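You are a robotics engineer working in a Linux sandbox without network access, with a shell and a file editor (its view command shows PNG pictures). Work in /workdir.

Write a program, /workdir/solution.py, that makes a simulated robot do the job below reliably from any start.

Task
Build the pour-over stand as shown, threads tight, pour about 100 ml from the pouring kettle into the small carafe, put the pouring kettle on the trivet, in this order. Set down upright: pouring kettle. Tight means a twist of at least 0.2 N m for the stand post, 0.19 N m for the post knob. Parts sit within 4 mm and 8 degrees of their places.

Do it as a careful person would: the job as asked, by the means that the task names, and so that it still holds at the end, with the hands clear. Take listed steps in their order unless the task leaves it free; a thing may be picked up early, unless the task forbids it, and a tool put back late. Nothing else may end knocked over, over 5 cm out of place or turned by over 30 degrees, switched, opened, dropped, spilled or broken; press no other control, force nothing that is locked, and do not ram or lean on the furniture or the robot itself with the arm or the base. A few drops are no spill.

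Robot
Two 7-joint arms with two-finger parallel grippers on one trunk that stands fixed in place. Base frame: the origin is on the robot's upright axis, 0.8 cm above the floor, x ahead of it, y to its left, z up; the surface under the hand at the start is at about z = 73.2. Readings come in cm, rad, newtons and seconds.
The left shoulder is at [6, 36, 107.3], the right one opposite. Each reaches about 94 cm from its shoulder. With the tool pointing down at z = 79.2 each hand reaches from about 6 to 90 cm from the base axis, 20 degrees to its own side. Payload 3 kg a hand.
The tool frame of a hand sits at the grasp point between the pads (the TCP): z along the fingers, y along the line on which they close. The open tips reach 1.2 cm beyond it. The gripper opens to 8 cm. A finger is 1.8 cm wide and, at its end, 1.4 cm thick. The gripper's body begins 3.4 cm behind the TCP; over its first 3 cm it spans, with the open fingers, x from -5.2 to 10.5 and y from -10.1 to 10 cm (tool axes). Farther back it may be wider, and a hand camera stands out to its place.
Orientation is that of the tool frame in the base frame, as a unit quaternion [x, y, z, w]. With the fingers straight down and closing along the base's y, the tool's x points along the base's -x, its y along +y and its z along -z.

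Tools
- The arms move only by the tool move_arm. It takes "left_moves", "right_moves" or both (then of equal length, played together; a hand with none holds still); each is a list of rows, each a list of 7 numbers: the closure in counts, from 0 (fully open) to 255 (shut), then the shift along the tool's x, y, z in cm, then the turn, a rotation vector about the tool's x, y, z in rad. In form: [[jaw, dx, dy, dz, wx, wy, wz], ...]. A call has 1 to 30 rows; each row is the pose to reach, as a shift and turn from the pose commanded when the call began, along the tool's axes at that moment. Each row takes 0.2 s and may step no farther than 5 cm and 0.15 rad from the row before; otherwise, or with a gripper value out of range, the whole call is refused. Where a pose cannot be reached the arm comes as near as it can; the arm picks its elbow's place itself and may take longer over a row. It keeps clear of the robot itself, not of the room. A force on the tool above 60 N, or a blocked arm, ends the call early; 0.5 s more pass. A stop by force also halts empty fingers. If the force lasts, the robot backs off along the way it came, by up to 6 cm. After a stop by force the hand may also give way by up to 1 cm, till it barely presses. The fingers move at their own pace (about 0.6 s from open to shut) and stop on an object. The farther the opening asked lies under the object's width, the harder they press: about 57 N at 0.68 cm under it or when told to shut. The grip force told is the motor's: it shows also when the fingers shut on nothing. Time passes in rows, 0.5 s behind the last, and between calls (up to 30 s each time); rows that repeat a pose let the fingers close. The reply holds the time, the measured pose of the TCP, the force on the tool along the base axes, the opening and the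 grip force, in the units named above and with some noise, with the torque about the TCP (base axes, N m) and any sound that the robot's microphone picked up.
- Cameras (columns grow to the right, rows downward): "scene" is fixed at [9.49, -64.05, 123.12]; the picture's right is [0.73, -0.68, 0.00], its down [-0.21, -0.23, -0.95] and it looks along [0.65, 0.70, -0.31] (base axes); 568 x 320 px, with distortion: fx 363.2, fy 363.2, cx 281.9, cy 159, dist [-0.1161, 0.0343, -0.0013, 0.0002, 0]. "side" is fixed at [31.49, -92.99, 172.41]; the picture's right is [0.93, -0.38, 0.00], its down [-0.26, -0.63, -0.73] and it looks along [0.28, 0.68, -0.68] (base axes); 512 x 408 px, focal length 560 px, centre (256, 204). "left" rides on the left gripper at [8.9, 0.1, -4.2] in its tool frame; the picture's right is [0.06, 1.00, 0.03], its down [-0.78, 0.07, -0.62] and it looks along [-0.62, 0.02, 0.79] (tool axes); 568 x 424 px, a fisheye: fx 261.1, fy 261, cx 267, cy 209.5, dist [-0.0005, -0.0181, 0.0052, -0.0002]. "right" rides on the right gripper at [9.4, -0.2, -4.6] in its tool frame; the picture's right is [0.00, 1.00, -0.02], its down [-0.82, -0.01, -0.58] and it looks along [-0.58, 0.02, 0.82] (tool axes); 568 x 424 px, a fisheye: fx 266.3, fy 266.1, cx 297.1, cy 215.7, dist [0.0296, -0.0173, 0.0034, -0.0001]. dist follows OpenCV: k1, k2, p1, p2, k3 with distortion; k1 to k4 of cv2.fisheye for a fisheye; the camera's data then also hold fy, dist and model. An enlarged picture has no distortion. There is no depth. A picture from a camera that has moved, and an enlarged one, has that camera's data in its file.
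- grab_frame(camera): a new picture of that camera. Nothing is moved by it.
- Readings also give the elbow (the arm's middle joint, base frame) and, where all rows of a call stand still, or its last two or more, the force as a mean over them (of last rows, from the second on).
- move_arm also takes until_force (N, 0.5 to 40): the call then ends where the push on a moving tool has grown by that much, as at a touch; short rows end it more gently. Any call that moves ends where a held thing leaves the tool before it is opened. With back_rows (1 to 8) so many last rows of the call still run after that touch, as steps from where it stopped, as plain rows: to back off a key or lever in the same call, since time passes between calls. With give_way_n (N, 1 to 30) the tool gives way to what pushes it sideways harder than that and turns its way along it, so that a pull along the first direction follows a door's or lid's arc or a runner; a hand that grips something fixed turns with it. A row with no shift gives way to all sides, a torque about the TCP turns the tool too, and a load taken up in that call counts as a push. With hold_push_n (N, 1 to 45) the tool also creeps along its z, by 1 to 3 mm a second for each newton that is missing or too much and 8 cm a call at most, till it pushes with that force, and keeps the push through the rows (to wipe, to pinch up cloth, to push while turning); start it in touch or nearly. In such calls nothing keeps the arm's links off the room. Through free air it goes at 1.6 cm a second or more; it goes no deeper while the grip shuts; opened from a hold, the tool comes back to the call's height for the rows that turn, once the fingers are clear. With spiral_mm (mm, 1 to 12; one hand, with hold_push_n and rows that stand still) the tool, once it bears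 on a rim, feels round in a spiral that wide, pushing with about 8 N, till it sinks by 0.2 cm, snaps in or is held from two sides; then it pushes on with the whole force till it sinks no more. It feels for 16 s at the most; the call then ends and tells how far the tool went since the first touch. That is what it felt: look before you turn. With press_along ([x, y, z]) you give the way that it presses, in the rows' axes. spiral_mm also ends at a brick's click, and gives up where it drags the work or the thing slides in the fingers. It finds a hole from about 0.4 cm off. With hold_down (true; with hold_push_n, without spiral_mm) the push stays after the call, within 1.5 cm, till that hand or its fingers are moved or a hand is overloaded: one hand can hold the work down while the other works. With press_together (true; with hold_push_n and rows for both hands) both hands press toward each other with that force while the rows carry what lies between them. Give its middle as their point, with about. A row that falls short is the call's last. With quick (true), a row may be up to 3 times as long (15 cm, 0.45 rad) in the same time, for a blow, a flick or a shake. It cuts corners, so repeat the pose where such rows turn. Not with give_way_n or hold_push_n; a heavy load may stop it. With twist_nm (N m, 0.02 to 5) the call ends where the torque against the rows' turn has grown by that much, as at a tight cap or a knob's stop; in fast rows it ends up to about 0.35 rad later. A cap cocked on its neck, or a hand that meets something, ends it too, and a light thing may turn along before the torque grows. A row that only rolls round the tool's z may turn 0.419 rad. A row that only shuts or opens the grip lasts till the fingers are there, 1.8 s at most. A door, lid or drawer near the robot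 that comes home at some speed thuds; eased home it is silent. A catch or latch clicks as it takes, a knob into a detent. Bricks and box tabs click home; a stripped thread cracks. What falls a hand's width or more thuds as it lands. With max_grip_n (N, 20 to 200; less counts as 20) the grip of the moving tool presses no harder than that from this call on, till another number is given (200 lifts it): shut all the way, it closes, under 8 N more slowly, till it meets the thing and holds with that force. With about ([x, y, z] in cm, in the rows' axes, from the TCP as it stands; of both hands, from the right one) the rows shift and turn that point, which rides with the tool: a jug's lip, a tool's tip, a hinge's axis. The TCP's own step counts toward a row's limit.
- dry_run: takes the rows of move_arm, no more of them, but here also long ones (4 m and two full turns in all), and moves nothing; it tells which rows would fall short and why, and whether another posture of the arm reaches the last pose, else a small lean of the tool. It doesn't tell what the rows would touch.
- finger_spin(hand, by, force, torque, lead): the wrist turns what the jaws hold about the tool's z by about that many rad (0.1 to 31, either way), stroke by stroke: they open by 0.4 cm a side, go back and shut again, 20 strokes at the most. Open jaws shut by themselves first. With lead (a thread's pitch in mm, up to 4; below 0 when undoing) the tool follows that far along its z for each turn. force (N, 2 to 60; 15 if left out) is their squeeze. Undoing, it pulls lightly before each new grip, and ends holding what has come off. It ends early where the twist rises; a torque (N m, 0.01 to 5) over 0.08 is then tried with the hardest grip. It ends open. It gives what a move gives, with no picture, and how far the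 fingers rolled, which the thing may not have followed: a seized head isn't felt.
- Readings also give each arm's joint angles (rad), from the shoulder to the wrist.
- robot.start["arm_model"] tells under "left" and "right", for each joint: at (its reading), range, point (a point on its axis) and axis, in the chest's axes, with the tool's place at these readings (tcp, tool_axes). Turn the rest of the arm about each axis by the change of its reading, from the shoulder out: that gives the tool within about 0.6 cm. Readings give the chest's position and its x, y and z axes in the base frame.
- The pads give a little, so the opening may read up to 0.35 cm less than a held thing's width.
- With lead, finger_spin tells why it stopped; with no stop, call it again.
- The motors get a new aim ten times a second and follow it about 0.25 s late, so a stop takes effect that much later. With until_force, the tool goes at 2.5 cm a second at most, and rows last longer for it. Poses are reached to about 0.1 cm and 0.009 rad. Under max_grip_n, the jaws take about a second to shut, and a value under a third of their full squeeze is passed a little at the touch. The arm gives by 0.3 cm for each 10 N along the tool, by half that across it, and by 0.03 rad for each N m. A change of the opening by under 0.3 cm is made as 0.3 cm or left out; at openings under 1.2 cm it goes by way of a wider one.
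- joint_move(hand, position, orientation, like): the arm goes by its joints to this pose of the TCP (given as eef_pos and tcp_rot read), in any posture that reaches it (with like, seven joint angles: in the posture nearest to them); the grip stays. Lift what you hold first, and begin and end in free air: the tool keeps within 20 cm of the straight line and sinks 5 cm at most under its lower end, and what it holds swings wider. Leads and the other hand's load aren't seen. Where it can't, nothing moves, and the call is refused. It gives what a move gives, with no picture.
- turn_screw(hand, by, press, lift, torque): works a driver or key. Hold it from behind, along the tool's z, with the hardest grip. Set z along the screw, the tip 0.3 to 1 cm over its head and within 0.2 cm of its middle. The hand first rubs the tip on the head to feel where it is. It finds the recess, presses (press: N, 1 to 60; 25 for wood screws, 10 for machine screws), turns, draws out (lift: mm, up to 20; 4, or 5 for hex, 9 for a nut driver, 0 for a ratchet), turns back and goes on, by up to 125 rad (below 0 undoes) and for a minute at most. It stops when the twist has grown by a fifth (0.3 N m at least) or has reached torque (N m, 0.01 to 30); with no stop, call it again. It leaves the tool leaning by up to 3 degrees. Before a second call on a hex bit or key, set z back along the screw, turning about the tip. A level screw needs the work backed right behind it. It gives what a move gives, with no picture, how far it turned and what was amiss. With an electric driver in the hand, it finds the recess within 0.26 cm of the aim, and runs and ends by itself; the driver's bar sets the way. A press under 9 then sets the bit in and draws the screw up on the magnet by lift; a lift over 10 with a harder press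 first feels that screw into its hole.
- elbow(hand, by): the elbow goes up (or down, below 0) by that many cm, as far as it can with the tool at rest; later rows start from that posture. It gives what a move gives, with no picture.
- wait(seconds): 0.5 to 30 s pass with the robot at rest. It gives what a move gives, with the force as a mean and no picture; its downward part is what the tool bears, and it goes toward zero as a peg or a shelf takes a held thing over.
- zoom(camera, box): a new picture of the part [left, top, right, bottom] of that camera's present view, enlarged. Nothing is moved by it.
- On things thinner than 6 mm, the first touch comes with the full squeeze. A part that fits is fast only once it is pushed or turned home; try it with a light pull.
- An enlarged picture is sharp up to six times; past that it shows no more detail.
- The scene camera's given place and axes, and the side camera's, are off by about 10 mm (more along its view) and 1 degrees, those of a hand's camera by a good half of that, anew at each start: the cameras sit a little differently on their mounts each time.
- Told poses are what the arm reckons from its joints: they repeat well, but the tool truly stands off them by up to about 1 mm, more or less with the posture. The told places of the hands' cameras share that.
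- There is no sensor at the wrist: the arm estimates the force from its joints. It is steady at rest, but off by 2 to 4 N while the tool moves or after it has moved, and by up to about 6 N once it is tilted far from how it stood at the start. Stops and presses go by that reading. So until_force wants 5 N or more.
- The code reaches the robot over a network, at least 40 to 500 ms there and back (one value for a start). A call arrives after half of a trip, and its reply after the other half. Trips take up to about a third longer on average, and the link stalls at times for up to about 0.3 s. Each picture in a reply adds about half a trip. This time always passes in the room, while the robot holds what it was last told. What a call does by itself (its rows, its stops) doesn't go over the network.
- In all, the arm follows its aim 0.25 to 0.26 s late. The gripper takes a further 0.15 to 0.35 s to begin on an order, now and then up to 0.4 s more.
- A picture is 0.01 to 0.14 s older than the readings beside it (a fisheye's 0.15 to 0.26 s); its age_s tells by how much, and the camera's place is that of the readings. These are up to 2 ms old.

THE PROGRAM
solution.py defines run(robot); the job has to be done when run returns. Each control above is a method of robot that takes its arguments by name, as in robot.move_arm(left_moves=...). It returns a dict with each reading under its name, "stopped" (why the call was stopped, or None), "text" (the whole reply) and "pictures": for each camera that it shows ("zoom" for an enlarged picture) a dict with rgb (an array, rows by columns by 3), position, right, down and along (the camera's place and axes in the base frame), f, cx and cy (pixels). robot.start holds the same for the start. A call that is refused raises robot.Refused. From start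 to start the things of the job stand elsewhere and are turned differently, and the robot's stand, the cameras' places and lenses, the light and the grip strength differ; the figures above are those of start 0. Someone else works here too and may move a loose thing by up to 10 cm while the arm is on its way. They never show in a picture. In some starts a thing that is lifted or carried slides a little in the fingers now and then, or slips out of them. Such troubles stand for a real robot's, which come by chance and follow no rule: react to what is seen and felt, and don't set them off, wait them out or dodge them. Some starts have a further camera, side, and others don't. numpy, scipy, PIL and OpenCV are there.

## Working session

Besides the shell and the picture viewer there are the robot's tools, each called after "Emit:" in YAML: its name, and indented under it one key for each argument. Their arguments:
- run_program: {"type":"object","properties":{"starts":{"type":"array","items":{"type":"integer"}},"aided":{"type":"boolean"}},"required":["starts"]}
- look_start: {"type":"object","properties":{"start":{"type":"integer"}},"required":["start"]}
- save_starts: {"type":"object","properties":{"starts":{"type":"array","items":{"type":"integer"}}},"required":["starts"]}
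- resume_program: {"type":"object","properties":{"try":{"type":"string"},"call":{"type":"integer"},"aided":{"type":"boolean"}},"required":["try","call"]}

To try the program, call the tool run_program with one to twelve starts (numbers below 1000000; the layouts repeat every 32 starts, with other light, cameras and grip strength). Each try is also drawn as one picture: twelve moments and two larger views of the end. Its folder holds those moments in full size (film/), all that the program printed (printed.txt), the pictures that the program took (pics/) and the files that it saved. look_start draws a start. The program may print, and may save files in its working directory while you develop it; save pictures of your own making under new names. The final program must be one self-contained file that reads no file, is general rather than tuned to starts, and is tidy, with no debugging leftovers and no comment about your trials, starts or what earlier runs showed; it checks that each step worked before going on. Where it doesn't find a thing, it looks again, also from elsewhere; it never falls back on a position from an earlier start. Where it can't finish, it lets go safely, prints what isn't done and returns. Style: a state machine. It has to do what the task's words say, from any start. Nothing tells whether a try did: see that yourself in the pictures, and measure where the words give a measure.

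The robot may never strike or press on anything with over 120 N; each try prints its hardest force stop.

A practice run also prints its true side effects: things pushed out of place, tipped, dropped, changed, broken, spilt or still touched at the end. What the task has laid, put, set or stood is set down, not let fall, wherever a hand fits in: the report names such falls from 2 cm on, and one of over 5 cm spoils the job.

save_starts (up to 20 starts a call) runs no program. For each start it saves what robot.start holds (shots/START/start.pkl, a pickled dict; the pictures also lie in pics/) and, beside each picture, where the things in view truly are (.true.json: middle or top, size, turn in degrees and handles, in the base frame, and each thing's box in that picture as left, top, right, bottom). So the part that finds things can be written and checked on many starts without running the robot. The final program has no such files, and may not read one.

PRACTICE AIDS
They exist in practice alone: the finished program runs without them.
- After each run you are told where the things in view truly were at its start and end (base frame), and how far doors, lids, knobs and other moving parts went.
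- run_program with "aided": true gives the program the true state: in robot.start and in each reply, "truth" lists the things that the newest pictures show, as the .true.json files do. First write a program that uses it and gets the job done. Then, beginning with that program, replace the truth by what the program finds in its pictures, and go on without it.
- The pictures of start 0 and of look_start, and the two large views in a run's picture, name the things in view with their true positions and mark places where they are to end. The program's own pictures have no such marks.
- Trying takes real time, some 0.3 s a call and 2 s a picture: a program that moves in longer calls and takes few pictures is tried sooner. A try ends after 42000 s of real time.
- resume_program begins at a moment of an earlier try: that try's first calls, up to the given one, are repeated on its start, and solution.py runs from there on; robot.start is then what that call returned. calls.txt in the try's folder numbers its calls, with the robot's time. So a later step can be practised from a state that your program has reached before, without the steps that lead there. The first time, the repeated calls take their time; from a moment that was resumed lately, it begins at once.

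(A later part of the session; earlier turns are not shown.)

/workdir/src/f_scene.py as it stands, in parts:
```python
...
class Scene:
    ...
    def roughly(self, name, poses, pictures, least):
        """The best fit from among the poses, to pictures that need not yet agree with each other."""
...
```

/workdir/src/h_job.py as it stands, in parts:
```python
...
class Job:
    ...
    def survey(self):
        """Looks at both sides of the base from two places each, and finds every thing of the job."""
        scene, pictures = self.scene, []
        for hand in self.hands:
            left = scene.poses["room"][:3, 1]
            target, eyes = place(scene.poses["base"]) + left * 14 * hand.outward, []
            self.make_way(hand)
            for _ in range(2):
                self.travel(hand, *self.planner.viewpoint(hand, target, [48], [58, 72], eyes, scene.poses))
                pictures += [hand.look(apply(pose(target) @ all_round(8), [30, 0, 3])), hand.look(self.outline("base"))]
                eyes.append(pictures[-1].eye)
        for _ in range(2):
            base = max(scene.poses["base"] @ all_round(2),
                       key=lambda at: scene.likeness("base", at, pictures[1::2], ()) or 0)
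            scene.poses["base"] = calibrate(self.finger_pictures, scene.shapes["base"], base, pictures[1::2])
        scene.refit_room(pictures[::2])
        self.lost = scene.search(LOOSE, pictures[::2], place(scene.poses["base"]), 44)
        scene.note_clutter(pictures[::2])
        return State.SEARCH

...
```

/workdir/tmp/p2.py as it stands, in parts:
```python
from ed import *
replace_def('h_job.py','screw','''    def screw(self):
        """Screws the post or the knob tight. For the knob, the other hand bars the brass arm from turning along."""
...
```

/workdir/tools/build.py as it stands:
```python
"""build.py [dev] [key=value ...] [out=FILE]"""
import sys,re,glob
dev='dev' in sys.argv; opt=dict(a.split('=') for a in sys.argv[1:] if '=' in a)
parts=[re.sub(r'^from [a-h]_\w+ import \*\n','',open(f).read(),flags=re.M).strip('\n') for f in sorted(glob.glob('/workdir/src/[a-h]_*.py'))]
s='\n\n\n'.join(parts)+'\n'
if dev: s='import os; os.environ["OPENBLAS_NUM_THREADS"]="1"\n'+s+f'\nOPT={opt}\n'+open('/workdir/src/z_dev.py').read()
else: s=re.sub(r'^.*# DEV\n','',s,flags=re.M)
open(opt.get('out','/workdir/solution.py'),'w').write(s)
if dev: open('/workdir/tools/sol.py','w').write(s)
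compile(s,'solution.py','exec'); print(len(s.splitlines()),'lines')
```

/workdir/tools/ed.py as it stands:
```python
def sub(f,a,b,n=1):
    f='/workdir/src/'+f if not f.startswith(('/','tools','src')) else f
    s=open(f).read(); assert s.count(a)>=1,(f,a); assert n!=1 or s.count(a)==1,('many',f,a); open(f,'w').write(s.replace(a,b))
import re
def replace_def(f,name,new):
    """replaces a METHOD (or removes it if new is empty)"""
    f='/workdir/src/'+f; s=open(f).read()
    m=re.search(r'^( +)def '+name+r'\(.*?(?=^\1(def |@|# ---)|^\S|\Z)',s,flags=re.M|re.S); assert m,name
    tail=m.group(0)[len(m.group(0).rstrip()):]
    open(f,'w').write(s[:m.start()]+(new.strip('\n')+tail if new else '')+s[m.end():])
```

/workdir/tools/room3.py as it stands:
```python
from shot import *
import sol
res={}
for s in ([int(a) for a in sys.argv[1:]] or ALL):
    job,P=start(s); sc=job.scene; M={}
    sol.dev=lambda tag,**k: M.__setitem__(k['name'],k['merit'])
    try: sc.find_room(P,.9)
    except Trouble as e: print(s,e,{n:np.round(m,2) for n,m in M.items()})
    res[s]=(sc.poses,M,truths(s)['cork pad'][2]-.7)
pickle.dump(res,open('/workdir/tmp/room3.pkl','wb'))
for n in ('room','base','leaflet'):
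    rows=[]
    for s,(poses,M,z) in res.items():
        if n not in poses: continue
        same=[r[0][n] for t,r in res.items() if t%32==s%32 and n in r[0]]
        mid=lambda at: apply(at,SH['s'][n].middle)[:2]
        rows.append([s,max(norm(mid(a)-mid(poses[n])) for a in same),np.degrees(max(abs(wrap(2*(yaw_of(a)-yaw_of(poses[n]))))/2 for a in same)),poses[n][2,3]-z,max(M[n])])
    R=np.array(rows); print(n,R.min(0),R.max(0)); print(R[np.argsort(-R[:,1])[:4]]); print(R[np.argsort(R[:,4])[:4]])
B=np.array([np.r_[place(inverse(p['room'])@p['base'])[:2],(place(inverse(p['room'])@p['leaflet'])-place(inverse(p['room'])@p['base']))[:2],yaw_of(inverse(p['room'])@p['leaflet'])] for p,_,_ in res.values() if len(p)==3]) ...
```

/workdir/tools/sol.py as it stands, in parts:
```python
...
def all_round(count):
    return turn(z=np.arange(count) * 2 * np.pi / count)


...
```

```bash
cd /workdir && PYTHONPATH=tools python - <<'E'
from ed import sub
sub('h_job.py','''                eyes.append(pictures[-1].eye)
''','''                eyes.append(pictures[-1].eye)
        scene.poses["base"] = scene.roughly("base", scene.poses["base"] @ all_round(2), pictures[1::2], 0.8)
''')
E
python tools/build.py dev bad=0 until=PLAN; cat src/g_planner.py
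```

```text
2232 lines
from f_scene import *


# ---------------------------------------------------------------- planning

BACK_OFF, LIFT, CARRY_HEIGHT, MOST_TILT = 7.0, 4.0, 24.5, np.radians(44)
HARD, FARTHEST_STUD = 5.0, 77.8
SPOUT_TIP = np.array([SPOUT[-1][0], 0, SPOUT[-1][1]])


def strain(clearance, slack):
    """The cost of working with this much room (cm) and joint slack (rad); infinite where there is too little."""
    clearance, slack = np.minimum(clearance, 3) - 0.15, np.minimum(slack, 0.6) - 0.03
    return np.where((clearance > 0) & (slack > 0), 1 / (abs(clearance) + 0.1) + 0.25 / (abs(slack) + 0.02), np.inf)


def rise_over(name):
    """How high above its seat a thing is brought before it is set in."""
    return PARTS[name].thread + PARTS[name].entry + 3.2


class Errand(NamedTuple):
    """Which hand takes which thing and how; stops are the poses in which it may be put down, if not at its seat."""
    cost: float
    name: str
    hand: Hand
    grasp: np.ndarray
    width: float
    posture: np.ndarray
    stops: np.ndarray


class Planner:
    """Chooses grasps, postures, viewpoints and ways that keep clear of everything."""

    def __init__(self, scene, hands, coming=()):
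        self.scene, self.hands, self.coming = scene, hands, coming
        self.shunned, self.chance = [], np.random.default_rng(0)

    def within(self, scene):
        return Planner(scene, self.hands)

    def hand_room(self, tools, gap, but=()):
        """The hand's clearance at these poses; the finger tips may come close to the table."""
        balls = hand_balls(gap)
        height = tools[:, 2, :3] @ balls[:, :3].T + tools[:, 2, 3:] - balls[:, 3] - self.scene.table
        height[:, :-len(PALM)] += 1.5 * (height[:, :-len(PALM)] > 0.2)
        room = height.min(1)
        above = np.flatnonzero(room > 0)
        for some in np.split(above, range(200, len(above), 200)):
            clearance = self.scene.clearance(apply(tools[some], balls[:, :3]), balls[:, 3], but)
            room[some] = np.minimum(room[some], clearance)
        return room

    def load_room(self, name, poses, but=()):
        hull = self.scene.shapes[name].hull
        points = apply(poses, hull[thin_out(hull, 1.6)])
        return np.minimum(points[..., 2].min(1) - self.scene.table, self.scene.clearance(points, 0.3, [name, *but]))

    def other_room(self, hand, middles, radii):
        """For each set of balls, the distance from the other arm and what it holds, now and in its coming postures."""
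        other = hand.other
        postures = np.array([other.q, *self.coming])
        theirs, sizes = other.chain.bulk(postures)
        if other.held:
            hull = self.scene.shapes[other.held].hull
            load = apply(other.chain.forward(postures)[0] @ other.hold, hull[thin_out(hull, 6)])
            theirs, sizes = np.concatenate([theirs, load], 1), np.r_[sizes, np.ones(load.shape[1])]
        return np.min([(norm(middles[:, :, None] - balls) - radii[:, None] - sizes).min((1, 2)) for balls in theirs], 0)

    def arm_room(self, hand, q, alone=False):
        """The arm's clearance from the room, from the robot's body and, unless it is alone, from the other arm."""
        middles, radii = hand.chain.bulk(q)
        arm, size = middles[:, :len(FOREARM) + 3], radii[:len(FOREARM) + 3] + 0.5
        room = np.min([self.scene.clearance(arm, size), (arm[..., 2] - size).min(1) - self.scene.table,
                       (box_distance(middles[:, 2:], [-20, -44, 0], [15, 44, 118]) - radii[2:]).min(1)], 0)
        return room if alone else np.minimum(room, self.other_room(hand, middles, radii) / 2)

    def reach(self, hand, tools, gap, but=(), rise=0.0, back=0.0, alone=True, leeway=0.0):
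        """Costs and postures (tools, tries) of being at these poses, with a way up and a way back from each.
        The leeway is how much of the margin round the arm and hand may be used up."""
        legs = [shift(z=up * share) @ tools @ shift(z=-out * share)
                for up, out in ((rise, 0), (0, back)) if up or out for share in (0.4, 1)]
        room = np.full(len(tools), np.inf)
        for leg in [tools, *legs]:
            room[room > 0.15] = np.minimum(room[room > 0.15], self.hand_room(leg[room > 0.15], gap, but) + leeway)
        near = (room > 0.15) & (norm(apply(tools, [0, 0, -21]) - hand.chain.points[0]) < 82)
        cost, postures = np.full((len(tools), 6), np.inf), np.zeros((len(tools), 6, 7))
        if near.any():
            postures[near], slack = hand.chain.solve(tools[near])
            i, k = np.nonzero(slack > 0.03)
            i, slack = np.flatnonzero(near)[i], slack[i, k]
            if len(i):
                q = postures[i, k]
                arm_room = self.arm_room(hand, q, alone)
                for leg in legs[1::2]:
                    then, its_slack = hand.chain.track(q, leg[i], 5)
                    slack = np.minimum(slack, its_slack)
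                    arm_room = np.minimum(arm_room, self.arm_room(hand, then, alone))
                twist = 0.15 * abs(q[:, [2, 4]]).sum(1) + 0.03 * norm(q - hand.q)
                cost[i, k] = strain(np.minimum(room[i], arm_room + leeway), slack) + twist
        return cost, postures

    def dislike(self, name):
        """What each grasp of a thing costs against the best one; infinite where the open hand would touch the thing."""
        part = PARTS[name]
        balls = np.array([hand_balls(opening) for opening in part.openings])
        room = (self.scene.shapes[name].distance(apply(part.grasps, balls[..., :3])) - balls[..., 3]).min(1)
        cost = 1.2 * norm(part.grasps[:, :3, 2] - part.grasps[0, :3, 2]) * (name != "kettle")
        if not part.round:  # held by one end, a thing sags between pads that close across its length
            cost += (9 + 12 * len(self.shunned)) * part.grasps[:, 1, 1] ** 2 * part.for_seat
        return np.where(room > -0.2, cost, np.inf)

    def handle(self, hand, name, poses, grasps, placing, leeway=0.0):
        """Costs and postures (grasps, poses, tries) of taking a thing up from these poses, or of placing it there."""
        part = PARTS[name]
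        tools = (poses @ grasps[:, None]).reshape(-1, 4, 4)
        but, rise = ([name, part.parent], rise_over(name)) if placing else ([name], LIFT)
        cost, postures = self.reach(hand, tools, part.openings.max(), but, rise, BACK_OFF, leeway=leeway)
        return cost.reshape(len(grasps), len(poses), 6), postures.reshape(len(grasps), len(poses), 6, 7)

    def pouring(self, yaws, tilt):
        """The kettle's poses at this tilt, with the spout 1 cm off the dripper's rim and its tip near the middle."""
        tilted = shift(-0.7) @ turn(y=tilt) @ pose(-SPOUT_TIP)
        points = apply(tilted, self.scene.shapes["kettle"].surface[::5])
        outside = np.maximum(norm(points[:, :2]) - self.scene.shapes["dripper"].high[0], 0)
        height = np.max(np.sqrt(1 - outside[outside < 1] ** 2) - points[outside < 1, 2], initial=2.0)
        return pose(place(self.scene.seat("dripper")) + UP * (DRIPPER_TOP + height)) @ turn(z=yaws) @ tilted

    def level_ways(self, hand, postures, starts, grasps, goals, pour, extra=0.0):
        """The best way to carry the kettle upright from one of the starts to one of the goals, and to pour or let go.
        Gives its cost, the numbers of its start and goal, and the tool's poses up to a place over the goal."""
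        s, g, long_way = (v.ravel() for v in np.mgrid[:len(starts), :len(goals), :2])
        swing = wrap(yaw_of(goals[g]) - yaw_of(starts[s]))
        swing -= 2 * np.pi * np.sign(swing) * long_way
        s, g, swing = s[abs(swing) < 4.5], g[abs(swing) < 4.5], swing[abs(swing) < 4.5]
        first = shift(z=np.maximum(self.scene.table + LIFT - starts[s, 2, 3], 0)) @ starts[s] @ grasps[s]
        last = shift(z=0.0 if pour else LIFT) @ goals[g] @ grasps[s]
        high = [shift(z=self.scene.table + CARRY_HEIGHT - (end @ inverse(grasps[s]))[:, 2, 3]) @ end
                for end in (first, last)]
        high = [pose(unit((hand.chain.points[0] - place(top)) * [1, 1, 0]) * abs(top - end)[:, 2, 3:] * 0.25) @ top
                for top, end in zip(high, (first, last))]
        unturned = pose(place(high[1])) @ turn(z=-swing) @ pose(rotation=high[1][:, :3, :3])
        way = [blend(first, high[0], share) for share in np.linspace(0, 1, 5)]
        for share in np.linspace(0, 1, 13)[1:]:
            between = blend(high[0], unturned, share)
            way.append(pose(place(between)) @ turn(z=swing * share) @ pose(rotation=between[:, :3, :3]))
        way += [blend(high[1], last, share) for share in np.linspace(0, 1, 5)[1:]]
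        if pour:
            tail = [self.pouring(yaw_of(goals[g]), tilt) @ grasps[s] for tilt in np.linspace(0, MOST_TILT, 6)[1:]]
        else:
            tail = [goals[g] @ grasps[s] @ shift(z=-BACK_OFF * share) for share in (0, 0.5, 1)]
        tools = np.stack(way + tail, 1)
        q, slack = np.tile(postures[s, None], (1, tools.shape[1], 1)), np.ones(len(s))
        for k in range(tools.shape[1]):
            live = slack > 0.03
            if live.any():
                q[live, k], now = hand.chain.track(q[live, k - 1], tools[live, k], 3)
                slack[live] = np.minimum(slack[live], now)
        effort = 0.08 * norm(np.diff(q, axis=1)).sum(1) + np.broadcast_to(extra, (len(starts), len(goals)))[s, g]
        hope, best = strain(3, slack) + effort, (np.inf, 0, 0, None)
        for i in np.argsort(hope)[:250]:
            if hope[i] + 0.3 < best[0]:
                loads = tools[i] @ inverse(grasps[s[i]])
                room = min(self.hand_room(tools[i], PARTS["kettle"].openings.max(), ["kettle"]).min(),
                           self.load_room("kettle", loads[:len(way) - 4 * pour]).min(),
                           self.arm_room(hand, q[i], True).min(),
                           self.load_room("kettle", loads, ["dripper"]).min() if pour else 3)
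                if (cost := strain(room, slack[i]) + effort[i]) < best[0]:
                    best = cost, s[i], g[i], tools[i, :len(way)]
        return best

    def goals(self, name, pour):
        """The poses in which a thing may be brought to its place."""
        if pour:
            return self.pouring(np.arange(24) * np.pi / 12, 0.0)
        return shift(z=PARTS[name].thread) @ self.scene.seat(name) @ all_round(1 if name == "brass arm" else 24)

    def taking(self, name):
        """Costs and postures (hands, grasps, turns, tries) of taking a thing up from where it is."""
        poses = self.scene.poses[name] @ all_round(24 if PARTS[name].round else 1)
        tries = [self.handle(hand, name, poses, PARTS[name].grasps, False) for hand in self.hands]
        cost, postures = map(np.array, zip(*tries))
        for hand, posture in self.shunned:
            cost[self.hands.index(hand)] += 3.0 * (norm(postures[self.hands.index(hand)] - posture) < 0.6)
        caught = self.load_room(name, shift(z=[2.5, 4, 5.5, 7]) @ poses[0], self.scene.built).min() < 0.3
        return cost + self.dislike(name)[:, None, None] + HARD * caught, postures

    def setting(self, name, places, final):
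        """The costs (hands, grasps, places) of setting a thing down, in the best of each place's turns."""
        usable = PARTS[name].for_seat | (not final)
        cost = np.full((2, len(usable), len(places)), np.inf)
        for its_cost, hand in zip(cost, self.hands):
            tries = self.handle(hand, name, places.reshape(-1, 4, 4), PARTS[name].grasps[usable], final)[0]
            its_cost[usable] = tries.reshape(usable.sum(), *places.shape[:2], 6).min((2, 3))
        return cost

    def transfers(self, name, taking, places, extra, final, pour=False):
        """For each hand, the cheapest errand that brings a thing to one of the places, which have these extra costs."""
        part, at, errands = PARTS[name], self.scene.poses[name], []
        setting = [None] * 2 if name == "kettle" else self.setting(name, places, final)
        for hand, cost, postures, then in zip(self.hands, *taking, setting):
            cost = np.where((part.for_seat | (not final))[:, None, None], cost, np.inf)
            if not np.isfinite(cost).any() or not len(places):
                continue
            if name == "kettle":
                g, t, k = np.unravel_index(np.argsort(cost, None), cost.shape)
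                unlike = np.sort(np.unique(np.c_[g, np.round(postures[g, t, k] / 2)], axis=0, return_index=True)[1])
                g, t, k = (v[unlike][np.isfinite(cost[g, t, k][unlike])][:20] for v in (g, t, k))
                total, i, goal, _ = self.level_ways(hand, postures[g, t, k], np.tile(at, (len(g), 1, 1)),
                                                    part.grasps[g], places[:, 0], pour, cost[g, t, k, None] + extra)
                g, t, k = g[i], t[i], k[i]
            else:
                totals = cost[..., None] + (then + extra)[:, None, None]
                total, (g, t, k, goal) = totals.min(), np.unravel_index(totals.argmin(), totals.shape)
            grasp, stops = all_round(cost.shape[1])[t] @ part.grasps[g], None if final else places[goal]
            errands.append(Errand(total, name, hand, grasp, part.widths[g], postures[g, t, k], stops))
        return errands

    def errands(self, name, pour=False, aside=False, away_from=None):
        """Ways to bring a thing to its seat, or to a place on the table from where that will be easier."""
        later, taking = self.within(self.scene.foreseen(name)), self.taking(name)
        goals = later.goals(name, pour)[:, None]
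        errands = [] if aside else self.transfers(name, taking, goals, 0.0, True, pour)
        all_hard = all(errand.cost > 8 for errand in errands)
        if all_hard and np.isfinite(taking[0]).any() and not later.scene.is_seated(name):
            places = self.scene.free_places(name)
            there, finish = later.setting(name, places, False), later.setting(name, goals[::3], True).min(2)
            for _ in range(2):
                onward = (there + (self.dislike(name) + finish)[..., None]).min((0, 1)) + 3
                finish = np.minimum(finish, (there + onward).min(2, initial=np.inf))
            from_edge = (inverse(self.scene.poses["room"]) @ places[:, 0])[:, 0, 3]
            onward += 2 * ramp(abs(from_edge - 17), 4, 13)
            if away_from:
                onward += self.hindrance(name, places[:, 0], away_from)
            errands += self.transfers(name, taking, places, onward, False)
        return [errand for errand in errands if np.isfinite(errand.cost)]

    def pulls(self, loose):
        """If the stand's top would be out of reach: ways to draw the bare base nearer, or to make room for that."""
        scene, stud = self.scene, self.scene.seat("post")
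        hand = min(self.hands, key=lambda hand: norm(hand.chain.points[0] - place(stud)))
        way, askew = (hand.chain.points[0] - place(stud)) * [1, 1, 0], np.linspace(-0.6, 0.6, 7)
        if norm(way) < FARTHEST_STUD or len(scene.built) > 1:
            return []
        lengths = np.minimum((norm(way) - FARTHEST_STUD + 1) / np.cos(askew), 4.4)
        steps = apply(turn(z=askew), unit(way)) * lengths[:, None]
        goals = frame(place(stud) + steps, UP, 11 * stud[:3, 0] - steps) @ inverse(PARTS["post"].seat)
        hulls = apply(goals, scene.shapes["base"].hull)
        room = sum(np.minimum(scene.clearance(hulls, 0, ["base", *but]), 1) for but in ((), loose))
        best = np.argmax(room - 0.2 * abs(askew))
        for other in loose:
            if scene.shapes[other].distance(apply(inverse(scene.poses[other]), hulls[best])).min() < 0.4:
                if asides := self.errands(other, False, True, "base"):
                    return asides
        cost, postures = self.reach(hand, scene.poses["base"] @ STUD.grasps, STUD.openings[0], ["base"], back=BACK_OFF)
        return [Errand(cost[g, k], "base", hand, STUD.grasps[g], STUD.widths[g], postures[g, k], goals[[best]])
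                for g, k in np.argwhere(np.isfinite(cost))]

    def hardship(self, name, scene):
        return self.within(scene).taking(name)[0].min()

    def hindrance(self, name, places, wanted):
        """The cost of setting a thing aside in each of these poses, for the one that is wanted."""
        scene = self.scene.without()
        hull = apply(scene.poses[wanted], scene.shapes[wanted].hull)
        cost = 20 * ramp(norm(place(places)[:, None] - hull).min(1), 18, 8) ** 2
        cost[norm(place(places) - place(scene.poses[name])) < 4] = np.inf
        if wanted in PARTS and name in ("carafe", "dripper"):
            for i, at in enumerate(places):
                scene.poses[name] = at
                cost[i] += min(self.hardship(wanted, scene), 25)
        return cost

    def next_errand(self, name, pour):
        """What to do next for this thing. What is in the way, or would be shut in by the stand, goes aside first."""
        scene = self.scene
        loose = [other for other in PARTS if other not in scene.built and other != "kettle"]

        def shut_in(other):
            bare = scene.without(*(each for each in loose if each != other))
            then = self.hardship(other, bare.foreseen(other))
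            return then > HARD and self.hardship(other, bare) < then - 2

        if pulls := self.pulls(loose):
            return min(pulls, key=lambda errand: errand.cost)
        for wanted in [other for other in [*loose, "kettle"] if other != name and shut_in(other)] + [name]:
            errands, hardship = self.errands(wanted, pour, wanted != name), self.hardship(wanted, scene)
            if hardship > HARD and not scene.is_seated(wanted):
                others = [other for other in loose if other != wanted]
                for group in [*combinations(others, 1), *combinations(others, 2)]:
                    if self.hardship(wanted, scene.without(*group)) < hardship - 2:
                        if asides := sum((self.errands(other, False, True, wanted) for other in group), []):
                            errands = asides
                            break
            if errands:
                self.last_cost = min(errand.cost for errand in errands)  # DEV
                return min(errands, key=lambda errand: errand.cost)
        raise Trouble(f"no way was found to take the {name}", name)

    def cheapest(self, cost, postures, tools, purpose):
        if not np.isfinite(cost).any():
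            raise Trouble(f"no way was found to {purpose}")
        i, k = np.unravel_index(cost.argmin(), cost.shape)
        self.last_cost = cost[i, k]  # DEV
        return tools[i], postures[i, k]

    def detour(self, hand, cost, postures):
        """An extra cost for each possible posture to which the straight way is barred."""
        extra, possible = np.zeros(cost.shape), np.isfinite(cost)
        if possible.any():
            room = [self.arm_room(hand, hand.q + (postures[possible] - hand.q) * share)
                    for share in (0.3, 0.5, 0.7, 0.85)]
            extra[possible] = 2 * ramp(np.min(room, 0), 4, -2)
        return extra

    def viewpoint(self, hand, target, distances, slopes, earlier=(), subject=()):
        """A tool pose and posture from which the camera sees the target freely, away from the earlier eyes."""
        far, slope, bearing, roll = (v.ravel() for v in np.meshgrid(
            distances, np.radians(slopes), np.arange(18) * np.pi / 9, np.arange(4) * np.pi / 2))
        gaze = slanting(bearing, slope)
        eyes = target - gaze * far[:, None]
        tools = frame(eyes, gaze, UP) @ turn(z=roll) @ turn(y=0.4) @ pose(-place(hand.camera.mount))
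        cost, postures = self.reach(hand, tools, 8, alone=False)
        lines = target + (eyes - target)[:, None] * np.linspace(0.15, 0.8, 14)[:, None]
        sight = np.minimum(self.scene.clearance(lines, 0, subject), self.other_room(hand, lines, np.zeros(1)) + 2)
        cost += 3 * ramp(sight, 4.5, 1)[:, None]
        for eye in earlier:
            cost += 2 * ramp(norm(unit(eye - target) + gaze), 0.6, 0)[:, None]
        return self.cheapest(cost + self.detour(hand, cost, postures), postures, tools, "look at the work")

    def level_view(self, hand, yaw):
        """The pose and posture in which a hand watches the carafe while the other one pours."""
        pourer = hand.other
        coming = [pourer.q]
        for tilt in np.linspace(0, MOST_TILT + 0.1, 4)[1:]:
            coming.append(pourer.chain.track(coming[-1][None], self.pouring([yaw], tilt) @ inverse(pourer.hold))[0][0])
        middle = place(self.scene.poses["carafe"]) + 4 * UP
        planner = Planner(self.scene, self.hands, coming[2:])
        return planner.viewpoint(hand, middle, [27, 36], [17, 25], (), self.scene.built[:3])

    def backstop(self, hand):
        """A pose in which shut fingers bar the brass arm's ring from turning, clear of the other hand as it spins."""
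        angles = np.meshgrid([52, 60, 68, *range(75, 136, 15)], [3, 15, 27], [-15, 15, *range(-90, 91, 30)])
        bearing, slope, roll = np.radians(angles).reshape(3, -1)
        tools, ahead = frame(0 * UP, slanting(bearing, slope), -UP) @ turn(z=roll), heading(bearing)
        corners = apply(tools, [(x, y, 1.2) for x in (-0.7, 0.7) for y in (-1.3, 1.3)])
        tools = self.scene.seat("brass arm") @ pose(
            [SPAN, 0, 0.3] - ahead * (3.4 + np.sum(corners * ahead[:, None], -1).max(1))[:, None]
            - UP * corners[..., 2].mean(1)[:, None] * 0.5) @ tools
        balls = np.r_[PALM, HAND_BULK[:3]]
        middles = apply(inverse(hand.other.tool) @ tools, balls[:, :3])
        swept = np.min([np.maximum(norm(middles[..., :2]) - radius, middles[..., 2] - depth) - balls[:, 3]
                        for radius, depth in ((11.2, -2.2), (4.8, 1.7))], (0, 2))
        cost, postures = self.reach(hand, tools, 0, ["brass arm"], back=BACK_OFF, alone=False)
        cost += (strain(swept + 1, 1) + abs(bearing - 1.77) + 0.5 * abs(roll))[:, None]
        return self.cheapest(cost + self.detour(hand, cost, postures), postures, tools, "steady the brass arm")

    def route(self, hand, goal):
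        """Postures that lead to the goal posture by straight moves of the joints, through free air."""
        chain, ends = hand.chain, np.array([hand.q, goal])
        tools = chain.forward(ends)[0]
        inward = unit(([25, 0, 0] + 0.5 * chain.points[0] - place(tools)) * [1, 1, 0])
        nodes = [ends, [(turned, -0.3, 0, 1.8, 0, 1.5, ends[:, 6].mean()) for turned in (-0.5, 0, 0.5)]]
        for offset in (UP + 0.1 * inward, UP + inward, 0.3 * UP + inward, 0.5 * UP - tools[:, :3, 2]):
            q = ends
            for far in (6, 13, 20, 28):
                q, slack = chain.track(q, pose(unit(offset) * far) @ tools, 5)
                nodes.append(q[slack > 0.03])
        nodes.append(np.linspace(*ends, 60) + self.chance.normal(0, 0.4, (60, 7)))
        nodes = np.concatenate(nodes)

        def room(q):
            poses = chain.forward(q)[0]
            least = np.minimum(self.hand_room(poses, hand.gap), self.arm_room(hand, q))
            return np.minimum(least, self.load_room(hand.held, poses @ hand.hold)) if hand.held else least

        def risk(a, b):
            length = abs(a - b) @ [70, 70, 50, 55, 25, 25, 12] + 1e-6
            q = a + (b - a) * np.linspace(0, 1, int(length / 3) + 3)[:, None]
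            if room(q[2::4]).min() < -1:
                return np.inf
            free, low = room(q), ramp(chain.forward(q)[0][:, 2, 3] - self.scene.table, 16, 8)
            if free.min() < min(1.0, free[0] - 0.1, free[-1] - 0.1):
                return np.inf
            return length * np.mean(0.12 * np.maximum(3.5 - free, 0) ** 2 + 0.1 * low)

        nodes = nodes[(room(nodes) > 1.0) & (chain.slack(nodes) > 0.03) | (np.arange(len(nodes)) < 2)]
        spots = place(chain.forward(nodes)[0])
        cost, known = 1.2 + 2 * norm(nodes[:, None] - nodes) + 0.04 * norm(spots[:, None] - spots), set()
        while True:
            before = csgraph.dijkstra(cost, indices=0, return_predecessors=True)[1]
            if before[1] < 0:
                raise Trouble(f"no free way was found for the {hand.side} arm")
            path = [1]
            while path[0]:
                path.insert(0, before[path[0]])
            unknown = [(a, b) for a, b in zip(path, path[1:]) if (a, b) not in known]
            if not unknown:
                return nodes[path]
            for a, b in unknown:
                cost[a, b] += risk(nodes[a], nodes[b])
                known.add((a, b))
```

```bash
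cd /workdir && python tools/build.py dev bad=9
```

```text
2232 lines
```

Emit:
run_program:
  starts: [22,24,54,88,1046]
  aided: true

```text
start 22: the program ran to its end; ended at 222 s after 158 calls; force stops 0; side effects: none; picture: runs/074_start22/film.png
truly, at the start (base frame, cm): cork pad middle [63.0, -16.4, 74.7], turned 72.0 degrees; small carafe middle [75.6, -18.3, 80.1], turned -134.0 degrees; brass arm middle [50.5, -31.3, 75.0], turned -113.0 degrees; cone dripper middle [71.0, -26.9, 77.6], turned -37.0 degrees; stand post middle [70.3, -6.2, 75.2], turned 157.0 degrees; post knob middle [82.7, -27.5, 74.9], turned -176.0 degrees; pouring kettle middle [48.0, -63.3, 79.1], turned 14.0 degrees; trivet top [43.0, -46.3, 74.7], turned 128.0 degrees; trivet middle [43.0, -46.3, 74.4], turned -142.0 degrees
truly, at the end (base frame, cm): cork pad middle [59.6, -43.5, 76.1], turned 49.0 degrees; small carafe middle [59.5, -43.4, 82.6], turned -171.0 degrees; brass arm middle [50.5, -31.3, 75.0], turned -113.0 degrees; cone dripper middle [71.0, -26.9, 77.6], turned -37.0 degrees; stand post middle [70.3, -6.2, 75.2], turned 157.0 degrees; post knob middle [82.7, -27.5, 74.9], turned -176.0 degrees; pouring kettle middle [48.0, -63.3, 79.1], turned 14.0 degrees; trivet top [43.0, -46.3, 74.7], turned 128.0 degrees
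truly, parts that move: sample box inner wall turns from 90 (shut) to 0 (open) degrees: -0 at the start, -0 to -0 on the way, -0 at the end; sample box wall top turns from 90 (shut) to 0 (open) degrees: -0 at the start, -0 to -0 on the way, -0 at the end; sample box left front ear turns from 90 (shut) to 0 (open) degrees: -0 at the start, -0 to -0 on the way, -0 at the end; sample box front wall turns from 90 (shut) to 0 (open) degrees: -0 at the start, -0 to -0 on the way, -0 at the end
Trouble in PLAN: no way was found to take the post
Trouble in PLAN: no way was found to take the post
Trouble in PLAN: no way was found to take the post
Trouble in PLAN: no way was found to take the post
Trouble in PLAN: no way was found to take the post
Trouble in PLAN: no way was found to take the post
Trouble in PLAN: no way was found to take the post
Trouble in PLAN: no way was found to take the post
Not done: screw the post onto the base
Not done: put the brass arm on the post
Not done: screw the knob onto the post
Not done: set the dripper in the ring
Not done: pour 100 ml into the carafe
Not done: put the kettle on the trivet
poured 0 cpu 60

start 24: the program ran to its end; ended at 903 s after 579 calls; force stops 0; side effects: none; picture: runs/074_start24/film.png
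truly, at the start (base frame, cm): cork pad middle [57.6, 7.9, 75.4], turned -149.0 degrees; small carafe middle [59.0, 27.1, 80.9], turned -121.0 degrees; brass arm middle [61.6, -6.4, 75.7], turned -67.0 degrees; cone dripper middle [69.0, 24.4, 78.3], turned -1.0 degrees; stand post middle [82.1, 6.7, 76.1], turned -50.0 degrees; post knob middle [60.0, 18.8, 75.7], turned 133.0 degrees; pouring kettle middle [87.2, -24.9, 79.8], turned 129.0 degrees; trivet top [68.3, -20.0, 75.5], turned 176.0 degrees
truly, at the end (base frame, cm): cork pad middle [75.2, -3.7, 76.8], turned -174.0 degrees; small carafe middle [75.1, -3.7, 83.4], turned -162.0 degrees; brass arm middle [73.0, -0.5, 92.2], turned -58.0 degrees; cone dripper middle [75.1, -3.8, 93.6], turned -14.0 degrees; stand post middle [70.1, 4.1, 85.5], turned -97.0 degrees; post knob middle [70.1, 4.1, 94.2], turned 152.0 degrees; pouring kettle middle [69.2, -20.4, 80.6], turned 165.0 degrees; trivet top [68.3, -20.0, 75.5], turned 176.0 degrees
truly, parts that move: sample box inner wall turns from 90 (shut) to 0 (open) degrees: -0 at the start, -0 to -0 on the way, -0 at the end; sample box wall top turns from 90 (shut) to 0 (open) degrees: -0 at the start, -0 to -0 on the way, -0 at the end; sample box front wall turns from 90 (shut) to 0 (open) degrees: -0 at the start, -0 to -0 on the way, -0 at the end; sample box right front ear turns from 90 (shut) to 0 (open) degrees: -0 at the start, -0 to -0 on the way, -0 at the end; sample box left front ear turns from 90 (shut) to 0 (open) degrees: -0 at the start, -0 to -0 on the way, -0 at the end; sample box right side turns from 90 (shut) to 0 (open) degrees: -0 at the start, -0 to -0 on the way, -0 at the end
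All done; the carafe holds about 102 ml.
poured 102 cpu 90

start 54: the program ran to its end; ended at 268 s after 161 calls; force stops 0; side effects: none; picture: runs/074_start54/film.png
truly, at the start (base frame, cm): cork pad middle [63.0, -16.4, 74.7], turned 72.0 degrees; small carafe middle [75.6, -18.3, 80.1], turned -134.0 degrees; brass arm middle [50.5, -31.3, 75.0], turned -113.0 degrees; cone dripper middle [71.0, -26.9, 77.6], turned -37.0 degrees; stand post middle [70.3, -6.2, 75.2], turned 157.0 degrees; post knob middle [82.7, -27.5, 74.9], turned -176.0 degrees; pouring kettle middle [48.0, -63.3, 79.1], turned 14.0 degrees; trivet top [43.0, -46.3, 74.7], turned 128.0 degrees; trivet middle [43.0, -46.3, 74.4], turned -142.0 degrees
truly, at the end (base frame, cm): cork pad middle [59.6, -43.5, 76.1], turned 49.0 degrees; small carafe middle [59.5, -43.6, 82.6], turned -171.0 degrees; brass arm middle [50.5, -31.3, 75.0], turned -113.0 degrees; cone dripper middle [71.0, -26.9, 77.6], turned -37.0 degrees; stand post middle [70.3, -6.2, 75.2], turned 157.0 degrees; post knob middle [82.7, -27.5, 74.9], turned -176.0 degrees; pouring kettle middle [48.0, -63.3, 79.1], turned 14.0 degrees; trivet top [43.0, -46.3, 74.7], turned 128.0 degrees
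truly, parts that move: sample box inner wall turns from 90 (shut) to 0 (open) degrees: -0 at the start, -0 to -0 on the way, -0 at the end; sample box left front ear turns from 90 (shut) to 0 (open) degrees: -0 at the start, -0 to -0 on the way, -0 at the end; sample box wall top turns from 90 (shut) to 0 (open) degrees: -0 at the start, -0 to -0 on the way, -0 at the end; sample box front wall turns from 90 (shut) to 0 (open) degrees: -0 at the start, -0 to -0 on the way, -0 at the end
Trouble in PLAN: no way was found to take the post
Trouble in PLAN: no way was found to take the post
Trouble in PLAN: no way was found to take the post
Trouble in PLAN: no way was found to take the post
Trouble in PLAN: no way was found to take the post
Trouble in PLAN: no way was found to take the post
Trouble in PLAN: no way was found to take the post
Trouble in PLAN: no way was found to take the post
Not done: screw the post onto the base
Not done: put the brass arm on the post
Not done: screw the knob onto the post
Not done: set the dripper in the ring
Not done: pour 100 ml into the carafe
Not done: put the kettle on the trivet
poured 0 cpu 59

start 88: the program ran to its end; ended at 926 s after 596 calls; force stops 0; side effects: none; picture: runs/074_start88/film.png
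truly, at the start (base frame, cm): cork pad middle [57.6, 7.9, 75.4], turned -149.0 degrees; small carafe middle [59.0, 27.1, 80.9], turned -121.0 degrees; brass arm middle [61.6, -6.4, 75.7], turned -67.0 degrees; cone dripper middle [69.0, 24.4, 78.3], turned -1.0 degrees; stand post middle [82.1, 6.7, 76.1], turned -50.0 degrees; post knob middle [60.0, 18.9, 75.7], turned 133.0 degrees; pouring kettle middle [87.2, -24.9, 79.8], turned 129.0 degrees; trivet top [68.3, -20.0, 75.5], turned 176.0 degrees
truly, at the end (base frame, cm): cork pad middle [74.8, -3.2, 76.8], turned 172.0 degrees; small carafe middle [74.7, -3.2, 83.4], turned -160.0 degrees; brass arm middle [72.6, 0.0, 92.2], turned -53.0 degrees; cone dripper middle [74.9, -3.2, 93.6], turned -11.0 degrees; stand post middle [69.3, 4.3, 85.5], turned -42.0 degrees; post knob middle [69.3, 4.3, 94.2], turned 164.0 degrees; pouring kettle middle [68.5, -20.6, 80.6], turned 105.0 degrees; trivet top [68.3, -20.0, 75.5], turned 176.0 degrees
truly, parts that move: sample box inner wall turns from 90 (shut) to 0 (open) degrees: -0 at the start, -0 to -0 on the way, -0 at the end; sample box wall top turns from 90 (shut) to 0 (open) degrees: -0 at the start, -0 to -0 on the way, -0 at the end; sample box front wall turns from 90 (shut) to 0 (open) degrees: -0 at the start, -0 to -0 on the way, -0 at the end; sample box right front ear turns from 90 (shut) to 0 (open) degrees: -0 at the start, -0 to -0 on the way, -0 at the end; sample box right side turns from 90 (shut) to 0 (open) degrees: -0 at the start, -0 to -0 on the way, -0 at the end; sample box left front ear turns from 90 (shut) to 0 (open) degrees: -0 at the start, -0 to -0 on the way, -0 at the end
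Trouble in PICK: the brass arm is not where it was
All done; the carafe holds about 104 ml.
poured 104 cpu 88

start 1046: the program ran to its end; ended at 277 s after 159 calls; force stops 0; side effects: none; picture: runs/074_start1046/film.png
truly, at the start (base frame, cm): cork pad middle [63.0, -16.4, 74.7], turned 72.0 degrees; small carafe middle [75.6, -18.3, 80.1], turned -134.0 degrees; brass arm middle [50.5, -31.3, 75.0], turned -113.0 degrees; cone dripper middle [71.0, -26.9, 77.6], turned -37.0 degrees; stand post middle [70.3, -6.2, 75.2], turned 157.0 degrees; post knob middle [82.7, -27.5, 74.9], turned -176.0 degrees; pouring kettle middle [48.0, -63.3, 79.1], turned 14.0 degrees; trivet top [43.0, -46.3, 74.7], turned 128.0 degrees; trivet middle [43.0, -46.3, 74.4], turned -142.0 degrees; stand base middle [61.5, -40.9, 75.5], turned -127.0 degrees
truly, at the end (base frame, cm): cork pad middle [59.5, -43.5, 76.1], turned 49.0 degrees; small carafe middle [59.5, -43.5, 82.6], turned -171.0 degrees; brass arm middle [50.5, -31.3, 75.0], turned -113.0 degrees; cone dripper middle [71.0, -26.9, 77.6], turned -37.0 degrees; stand post middle [70.3, -6.2, 75.2], turned 157.0 degrees; post knob middle [82.7, -27.5, 74.9], turned -176.0 degrees; pouring kettle middle [48.0, -63.3, 79.1], turned 14.0 degrees; trivet top [43.0, -46.3, 74.7], turned 128.0 degrees
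truly, parts that move: sample box inner wall turns from 90 (shut) to 0 (open) degrees: -0 at the start, -0 to -0 on the way, -0 at the end; sample box wall top turns from 90 (shut) to 0 (open) degrees: -0 at the start, -0 to -0 on the way, -0 at the end; sample box left front ear turns from 90 (shut) to 0 (open) degrees: -0 at the start, -0 to -0 on the way, -0 at the end; sample box front wall turns from 90 (shut) to 0 (open) degrees: -0 at the start, -0 to -0 on the way, -0 at the end
Trouble in PLAN: no way was found to take the post
Trouble in PLAN: no way was found to take the post
Trouble in PLAN: no way was found to take the post
Trouble in PLAN: no way was found to take the post
Trouble in PLAN: no way was found to take the post
Trouble in PLAN: no way was found to take the post
Trouble in PLAN: no way was found to take the post
Trouble in PLAN: no way was found to take the post
Not done: screw the post onto the base
Not done: put the brass arm on the post
Not done: screw the knob onto the post
Not done: set the dripper in the ring
Not done: pour 100 ml into the carafe
Not done: put the kettle on the trivet
poured 0 cpu 85
```

```bash
cd /workdir; sed -n '/^class Part/,$p;/^@dataclass/p' src/c_things.py; sed -n 1,14p src/c_things.py; grep -n -A5 '"post": Shape' src/c_things.py; cat tools/why.py tools/sim.py; cat tools/tops.py
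```

```text
@dataclass
class Part:
    """Where a thing goes and how it is held: pinches for each width, of which the very first is the best."""
    parent: str
    seat: np.ndarray
    entry: float
    play: float
    holds: dict
    thread: float = 0.0
    grip: float = 200.0
    round: bool = True

    def __post_init__(self):
        self.grasps = np.concatenate([grasps for group in self.holds.values() for grasps in group])
        self.widths = np.repeat(list(self.holds), [sum(map(len, group)) for group in self.holds.values()])
        self.openings = np.minimum(self.widths + self.play, 8)
        self.for_seat = np.arange(len(self.grasps)) < (1 if self.thread else np.sum(self.widths == self.widths[0]))


PARTS = {
    "cork pad": Part("base", shift(RECESS_X, 0, RECESS_FLOOR), entry=0.4, play=1.7, grip=40, holds={
        5.85: [pinches(UP, [0, 15, 30, 45], 0.85, 0.5)]}),
    "carafe": Part("cork pad", shift(z=PAD_FLOOR), entry=0.5, play=2.0, grip=40, holds={
        5.28: [pinches(12.15 * UP, [0, 15]), pinches(11.95 * UP, [30, 50, 70], 0.2)]}),
    "post": Part("base", shift(STUD_X, 0, BASE_TOP), entry=0.6, play=1.5, thread=0.6, holds={
        2.1: [pinches(14.9 * UP, [0])[:1]]
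        + [pinches(z * UP, [45, 60, 75, 90, 110, 130], 0.2 + z / 30) for z in (3, 6.5, 10, 13.5)]}),
    "brass arm": Part("post", shift(z=POST_SHOULDER), entry=3.1, play=1.65, round=False, holds={
        2.55: [turn(z=a) @ pinches(2.4 * UP, [0, -13, 13, -26, 26], 0.1, 0.6) for a in (1.57, 1.17, 1.97, 0)]}),
    "knob": Part("post", shift(z=POST_SHOULDER + HUB_TOP), entry=0.3, play=1.75, thread=0.8, holds={
        2.65: [pinches(0.75 * UP, [0, 15, 30, 45], 0.75, 0.7)]}),
    "dripper": Part("brass arm", shift(SPAN, 0, -1.3), entry=2.3, play=2.0, grip=40, holds={
        0.5: [shift(0, 3.95, 5.85) @ turn(x=-0.49) @ pinches(0 * UP, [0, -20, 20, -40, 40], 0, 0.3)]}),
    "kettle": Part("trivet", shift(z=TRIVET_TOP), entry=1.0, play=1.9, round=False, holds={
        2.0: [HANDLE @ turn(z=side * a) @ pinches(4.9 * UP, tilts, 0.3)
              for a, tilts in ((1.2, [50, 70]), (1.02, [37, 60]), (0.8, [20]), (0.3, [10, 50])) for side in (1, -1)],
        6.85: [turn(z=a) @ pinches(9.0 * UP, [0, -20, 20]) for a in (0, -0.8, 0.8)]}),
}
STUD = Part("base", np.eye(4), entry=0, play=2.0, holds={
    0.9: [shift(STUD_X) @ all_round(24) @ grasp for grasp in pinches(3.45 * UP, [0, 13, -13], 0, 0.6)[:3]]})
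from b_shapes import *


# ---------------------------------------------------------------- the things of the job, each with its foot at z = 0

PLAIN, BLACK, WHITE, WOOD, WARM, GREEN, GLASS = range(7)

BASE_TOP, RECESS_FLOOR, STUD_TOP, STUD_X, RECESS_X = 1.8, 1.4, 3.0, -6.04, 3.25
SPAN = RECESS_X - STUD_X
THREAD_LEAD, DRIPPER_TOP = 0.15, 7.1
PAD_FLOOR, POST_SHOULDER, POST_TOP, ARM_TOP, HUB_TOP, FLANGE, TRIVET_TOP = 1.0, 14.8, 17.9, 1.0, 2.0, 2.0, 0.8
CARAFE_INSIDE = [(1.7, 9.0), (2.4, 7.0), (3.0, 4.6), (2.95, 1.4), (2.15, 0.35), (0, 0.35)]
KETTLE_INSIDE = [(3.1, 10.0), (4.0, 0.9), (3.9, 0.3), (0, 0.3)]
HANDLE = frame([-8.8, 0, 2.25], [1.15, 0, 6.15], [1, 0, 0])
49:        "post": Shape((lathe([(0, 0), (1.9, 0), (1.9, 0.3), (1.2, 1.3)], sides=32), WARM),
50-                      (lathe([(1.1, 1.3), (1.1, POST_SHOULDER), (0.5, POST_SHOULDER)], sides=32), WOOD),
51-                      (lathe([(0.5, POST_SHOULDER), (0.48, POST_TOP), (0, POST_TOP)], sides=24), PLAIN), fine=0.15),
52-        "brass arm": Shape((np.concatenate([ring[:1], blade, ring[::-1]]), WARM),
53-                           (lathe([(1.3, ARM_TOP), (1.3, HUB_TOP), (0.62, HUB_TOP), (0.56, 0)], sides=32), WARM),
54-                           fine=0.15),
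"""why.py RUN:start:pic:name ... : support figures and a picture with met (green) / unmet (red) contour"""
from rl import *
def scene_of(p):
    m=p.meta; sc=Scene.__new__(Scene); sc.shapes=SH.setdefault('s',None) or SH.update(s=build_shapes()) or SH['s']; sc.poses=dict(m['poses']); sc.built=m['built']; return sc
def covers_of(sc,p,n):
    m=p.meta; return sc.solids(n)+([(sc.shapes[m['held']],m['tool']@m['hold'])] if m['held'] not in (None,n) else [])
if __name__=='__main__':
  ims=[]
  for a in sys.argv[1:]:
    r,s,i,n=a.split(':'); n=n.replace('-',' '); p=next(pics(f'{r}:{s}',[int(i)])); sc=scene_of(p); cov=covers_of(sc,p,n)
    at=sc.refit(n,sc.poses[n],[p],cov) if n in sc.poses else p.meta['tool']@p.meta['hold']; sh=sc.shapes[n]
    im=overlay(p,[]); e=sight_edges(p,sh,at,0.2,cov)
    if e:
        pts,_,off,cl,w=e; ok=ramp(cl,.15,.65)*ramp(abs(off)-p.pixel(pts),.14,.04)
        draw(p,pts[ok>.5],im,(0,255,0)); draw(p,pts[ok<=.5],im,(0,0,255))
    X,t=sh.patches(apply(inverse(at),p.eye)); X=apply(at,X); seen=in_sight(p,X,cov); c=read(p.colours(2),p.project(X[seen]))
    print(a,np.round(support(sh,at,[p],cov) or 0,2),'table',p.table_colour,{k:np.median(c[t[seen]==k],0) for k in set(t[seen].tolist())}); ims.append(im)
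  mont(ims,'/workdir/tmp/a.png',min(len(ims),3),1 if len(ims)<3 else .75)
"""sim.py [starts]: runs the state machine on kinematics alone (no vision), from surveyed scenes"""
from rl import *
SC={s:f'034:{s}' for s in (0,1,2,3,4,5,6,7,9,11,12)}; SC.update({14:'035:14',15:'035:15',10:'028',8:'036:8',13:'036:13'}); SC.update({s:f'059:{s}' for s in range(16,22)})
def mock(job,out):
    def swing(h,a,q): h.t+=abs(q-h.q).max()*3+.5; h.q,h.tool=q.copy(),h.chain.forward(q[None])[0][0]
    def follow(h,way,pace,**o):
        if 'until_force' in o and h.held: way=[shift(z=0.7)@way[-1]]
        a=h.tool
        for b in way:
            far,ang=apart(a,b)
            for s in np.linspace(0,1,int(far/2+ang/.1)+2)[1:]:
                q,sl=h.chain.track(h.q[None],blend(a,b,s)[None])
                if sl[0]<0: out.append(f'[SLACK {job.state.name} {sl[0]:.2f}]')
                h.q=q[0]
            a=b
        h.tool=a.copy()
    def grip(h,o,f=200): h.gap=o if o else (job.width if h is job.hand else 0)
    Hand.swing,Hand.follow,Hand.grip=swing,follow,grip
    Hand.stay=lambda h,n,**o:None; Hand.look=lambda h,p=None:None
    def stroke(t,p,n,y): h=job.hand; h.follow([h.tool@turn(z=(1.3*len(job.todo)%4-h.wound())/2)],1); return True
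    job.stroke=stroke; Hand.roll=lambda *a:None; Hand.reading=lambda h,n:h.reply.get(f"{h.side}_{n}")
    for h in job.hands: h.t=0
    job.measure=job.measure_hold=job.check_surroundings=job.square_arm=lambda *a:0
    job.check=job.step_done
    def pour():
        hand,helper,scene=job.hand,job.helper,job.scene; helper.grip(8)
        job.travel(helper,*job.planner.level_view(helper,yaw_of(job.goal))); out.append('view%.1f'%getattr(job.planner,'last_cost',0))
        job.tip(MOST_TILT); r=job.planner.arm_room(hand,hand.q[None])[0]
        if r<1.5: out.append('[ARMS %.1f]'%r)
        job.tip(0.); return job.step_done()
    job.pour=pour
def simulate(job,first='cork pad'):
    out=[]; mock(job,out); job.todo=list(STEPS)[list(STEPS).index(first):]; job.scene=job.planner.scene=job.scene.foreseen(first.replace('water','kettle')); job.troubles=0; job.stops=None; t=time.process_time()
    while job.state is not State.END:
        st=job.state
        try: job.state=getattr(job,st.name.lower())()
        except Trouble as e: out.append(f'TROUBLE {st.name}: {e}'); break
        if st is State.PLAN and job.state is State.PICK: out.append('%s:%s%s%.1f'%(job.name[:4],job.hand.side[0].upper(),'' if job.stops is None else 'v(%.0f)'%(inverse(job.scene.poses['room'])@job.stops[0])[0,3],getattr(job.planner,'last_cost',0)))
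        if st is State.SCREW and job.name=='knob': T=inverse(job.scene.seat('brass arm'))@job.helper.tool; out.append('stop%.1f@%.0f/%.0f/%.0f'%(job.planner.last_cost,*np.degrees([np.arctan2(T[1,2],T[0,2]),-np.arcsin(T[2,2]),np.arcsin(T[2,1])])))
    return ' '.join(out)+' | swing %.0f cpu %.0f'%(sum(h.t for h in job.hands),time.process_time()-t)
def crossed(s):
    """things of layout i with the robot's stance of layout j"""
    i,j=(list(map(int,s.split('/')))*2)[:2]
    job=job_at(SC[i],state='PLAN')
    if i!=j:
        M=job_at(SC[j],state='PLAN').scene.poses['room']@inverse(job.scene.poses['room']); sc=job.scene
        sc.poses={n:M@at for n,at in sc.poses.items()}; sc.clutter=apply(M,sc.clutter); D.job=job
    return job
if __name__=='__main__':
    from multiprocessing import Pool
    first=[a for a in sys.argv[1:] if not a[0].isdigit()]
    def one(s): return f'{s} '+simulate(crossed(s),*first)
    with Pool(2) as p:
        for l in p.imap(one,[v for v in sys.argv[1:] if v[0].isdigit()] or list(map(str,sorted(SC)))): print(l,flush=True)
from top import *
ims=[]
for s in sys.argv[1:]:
    job=crossed(s); ims.append(top(job,s))
mont(ims,'/workdir/tmp/a.png',3,1.0)
```

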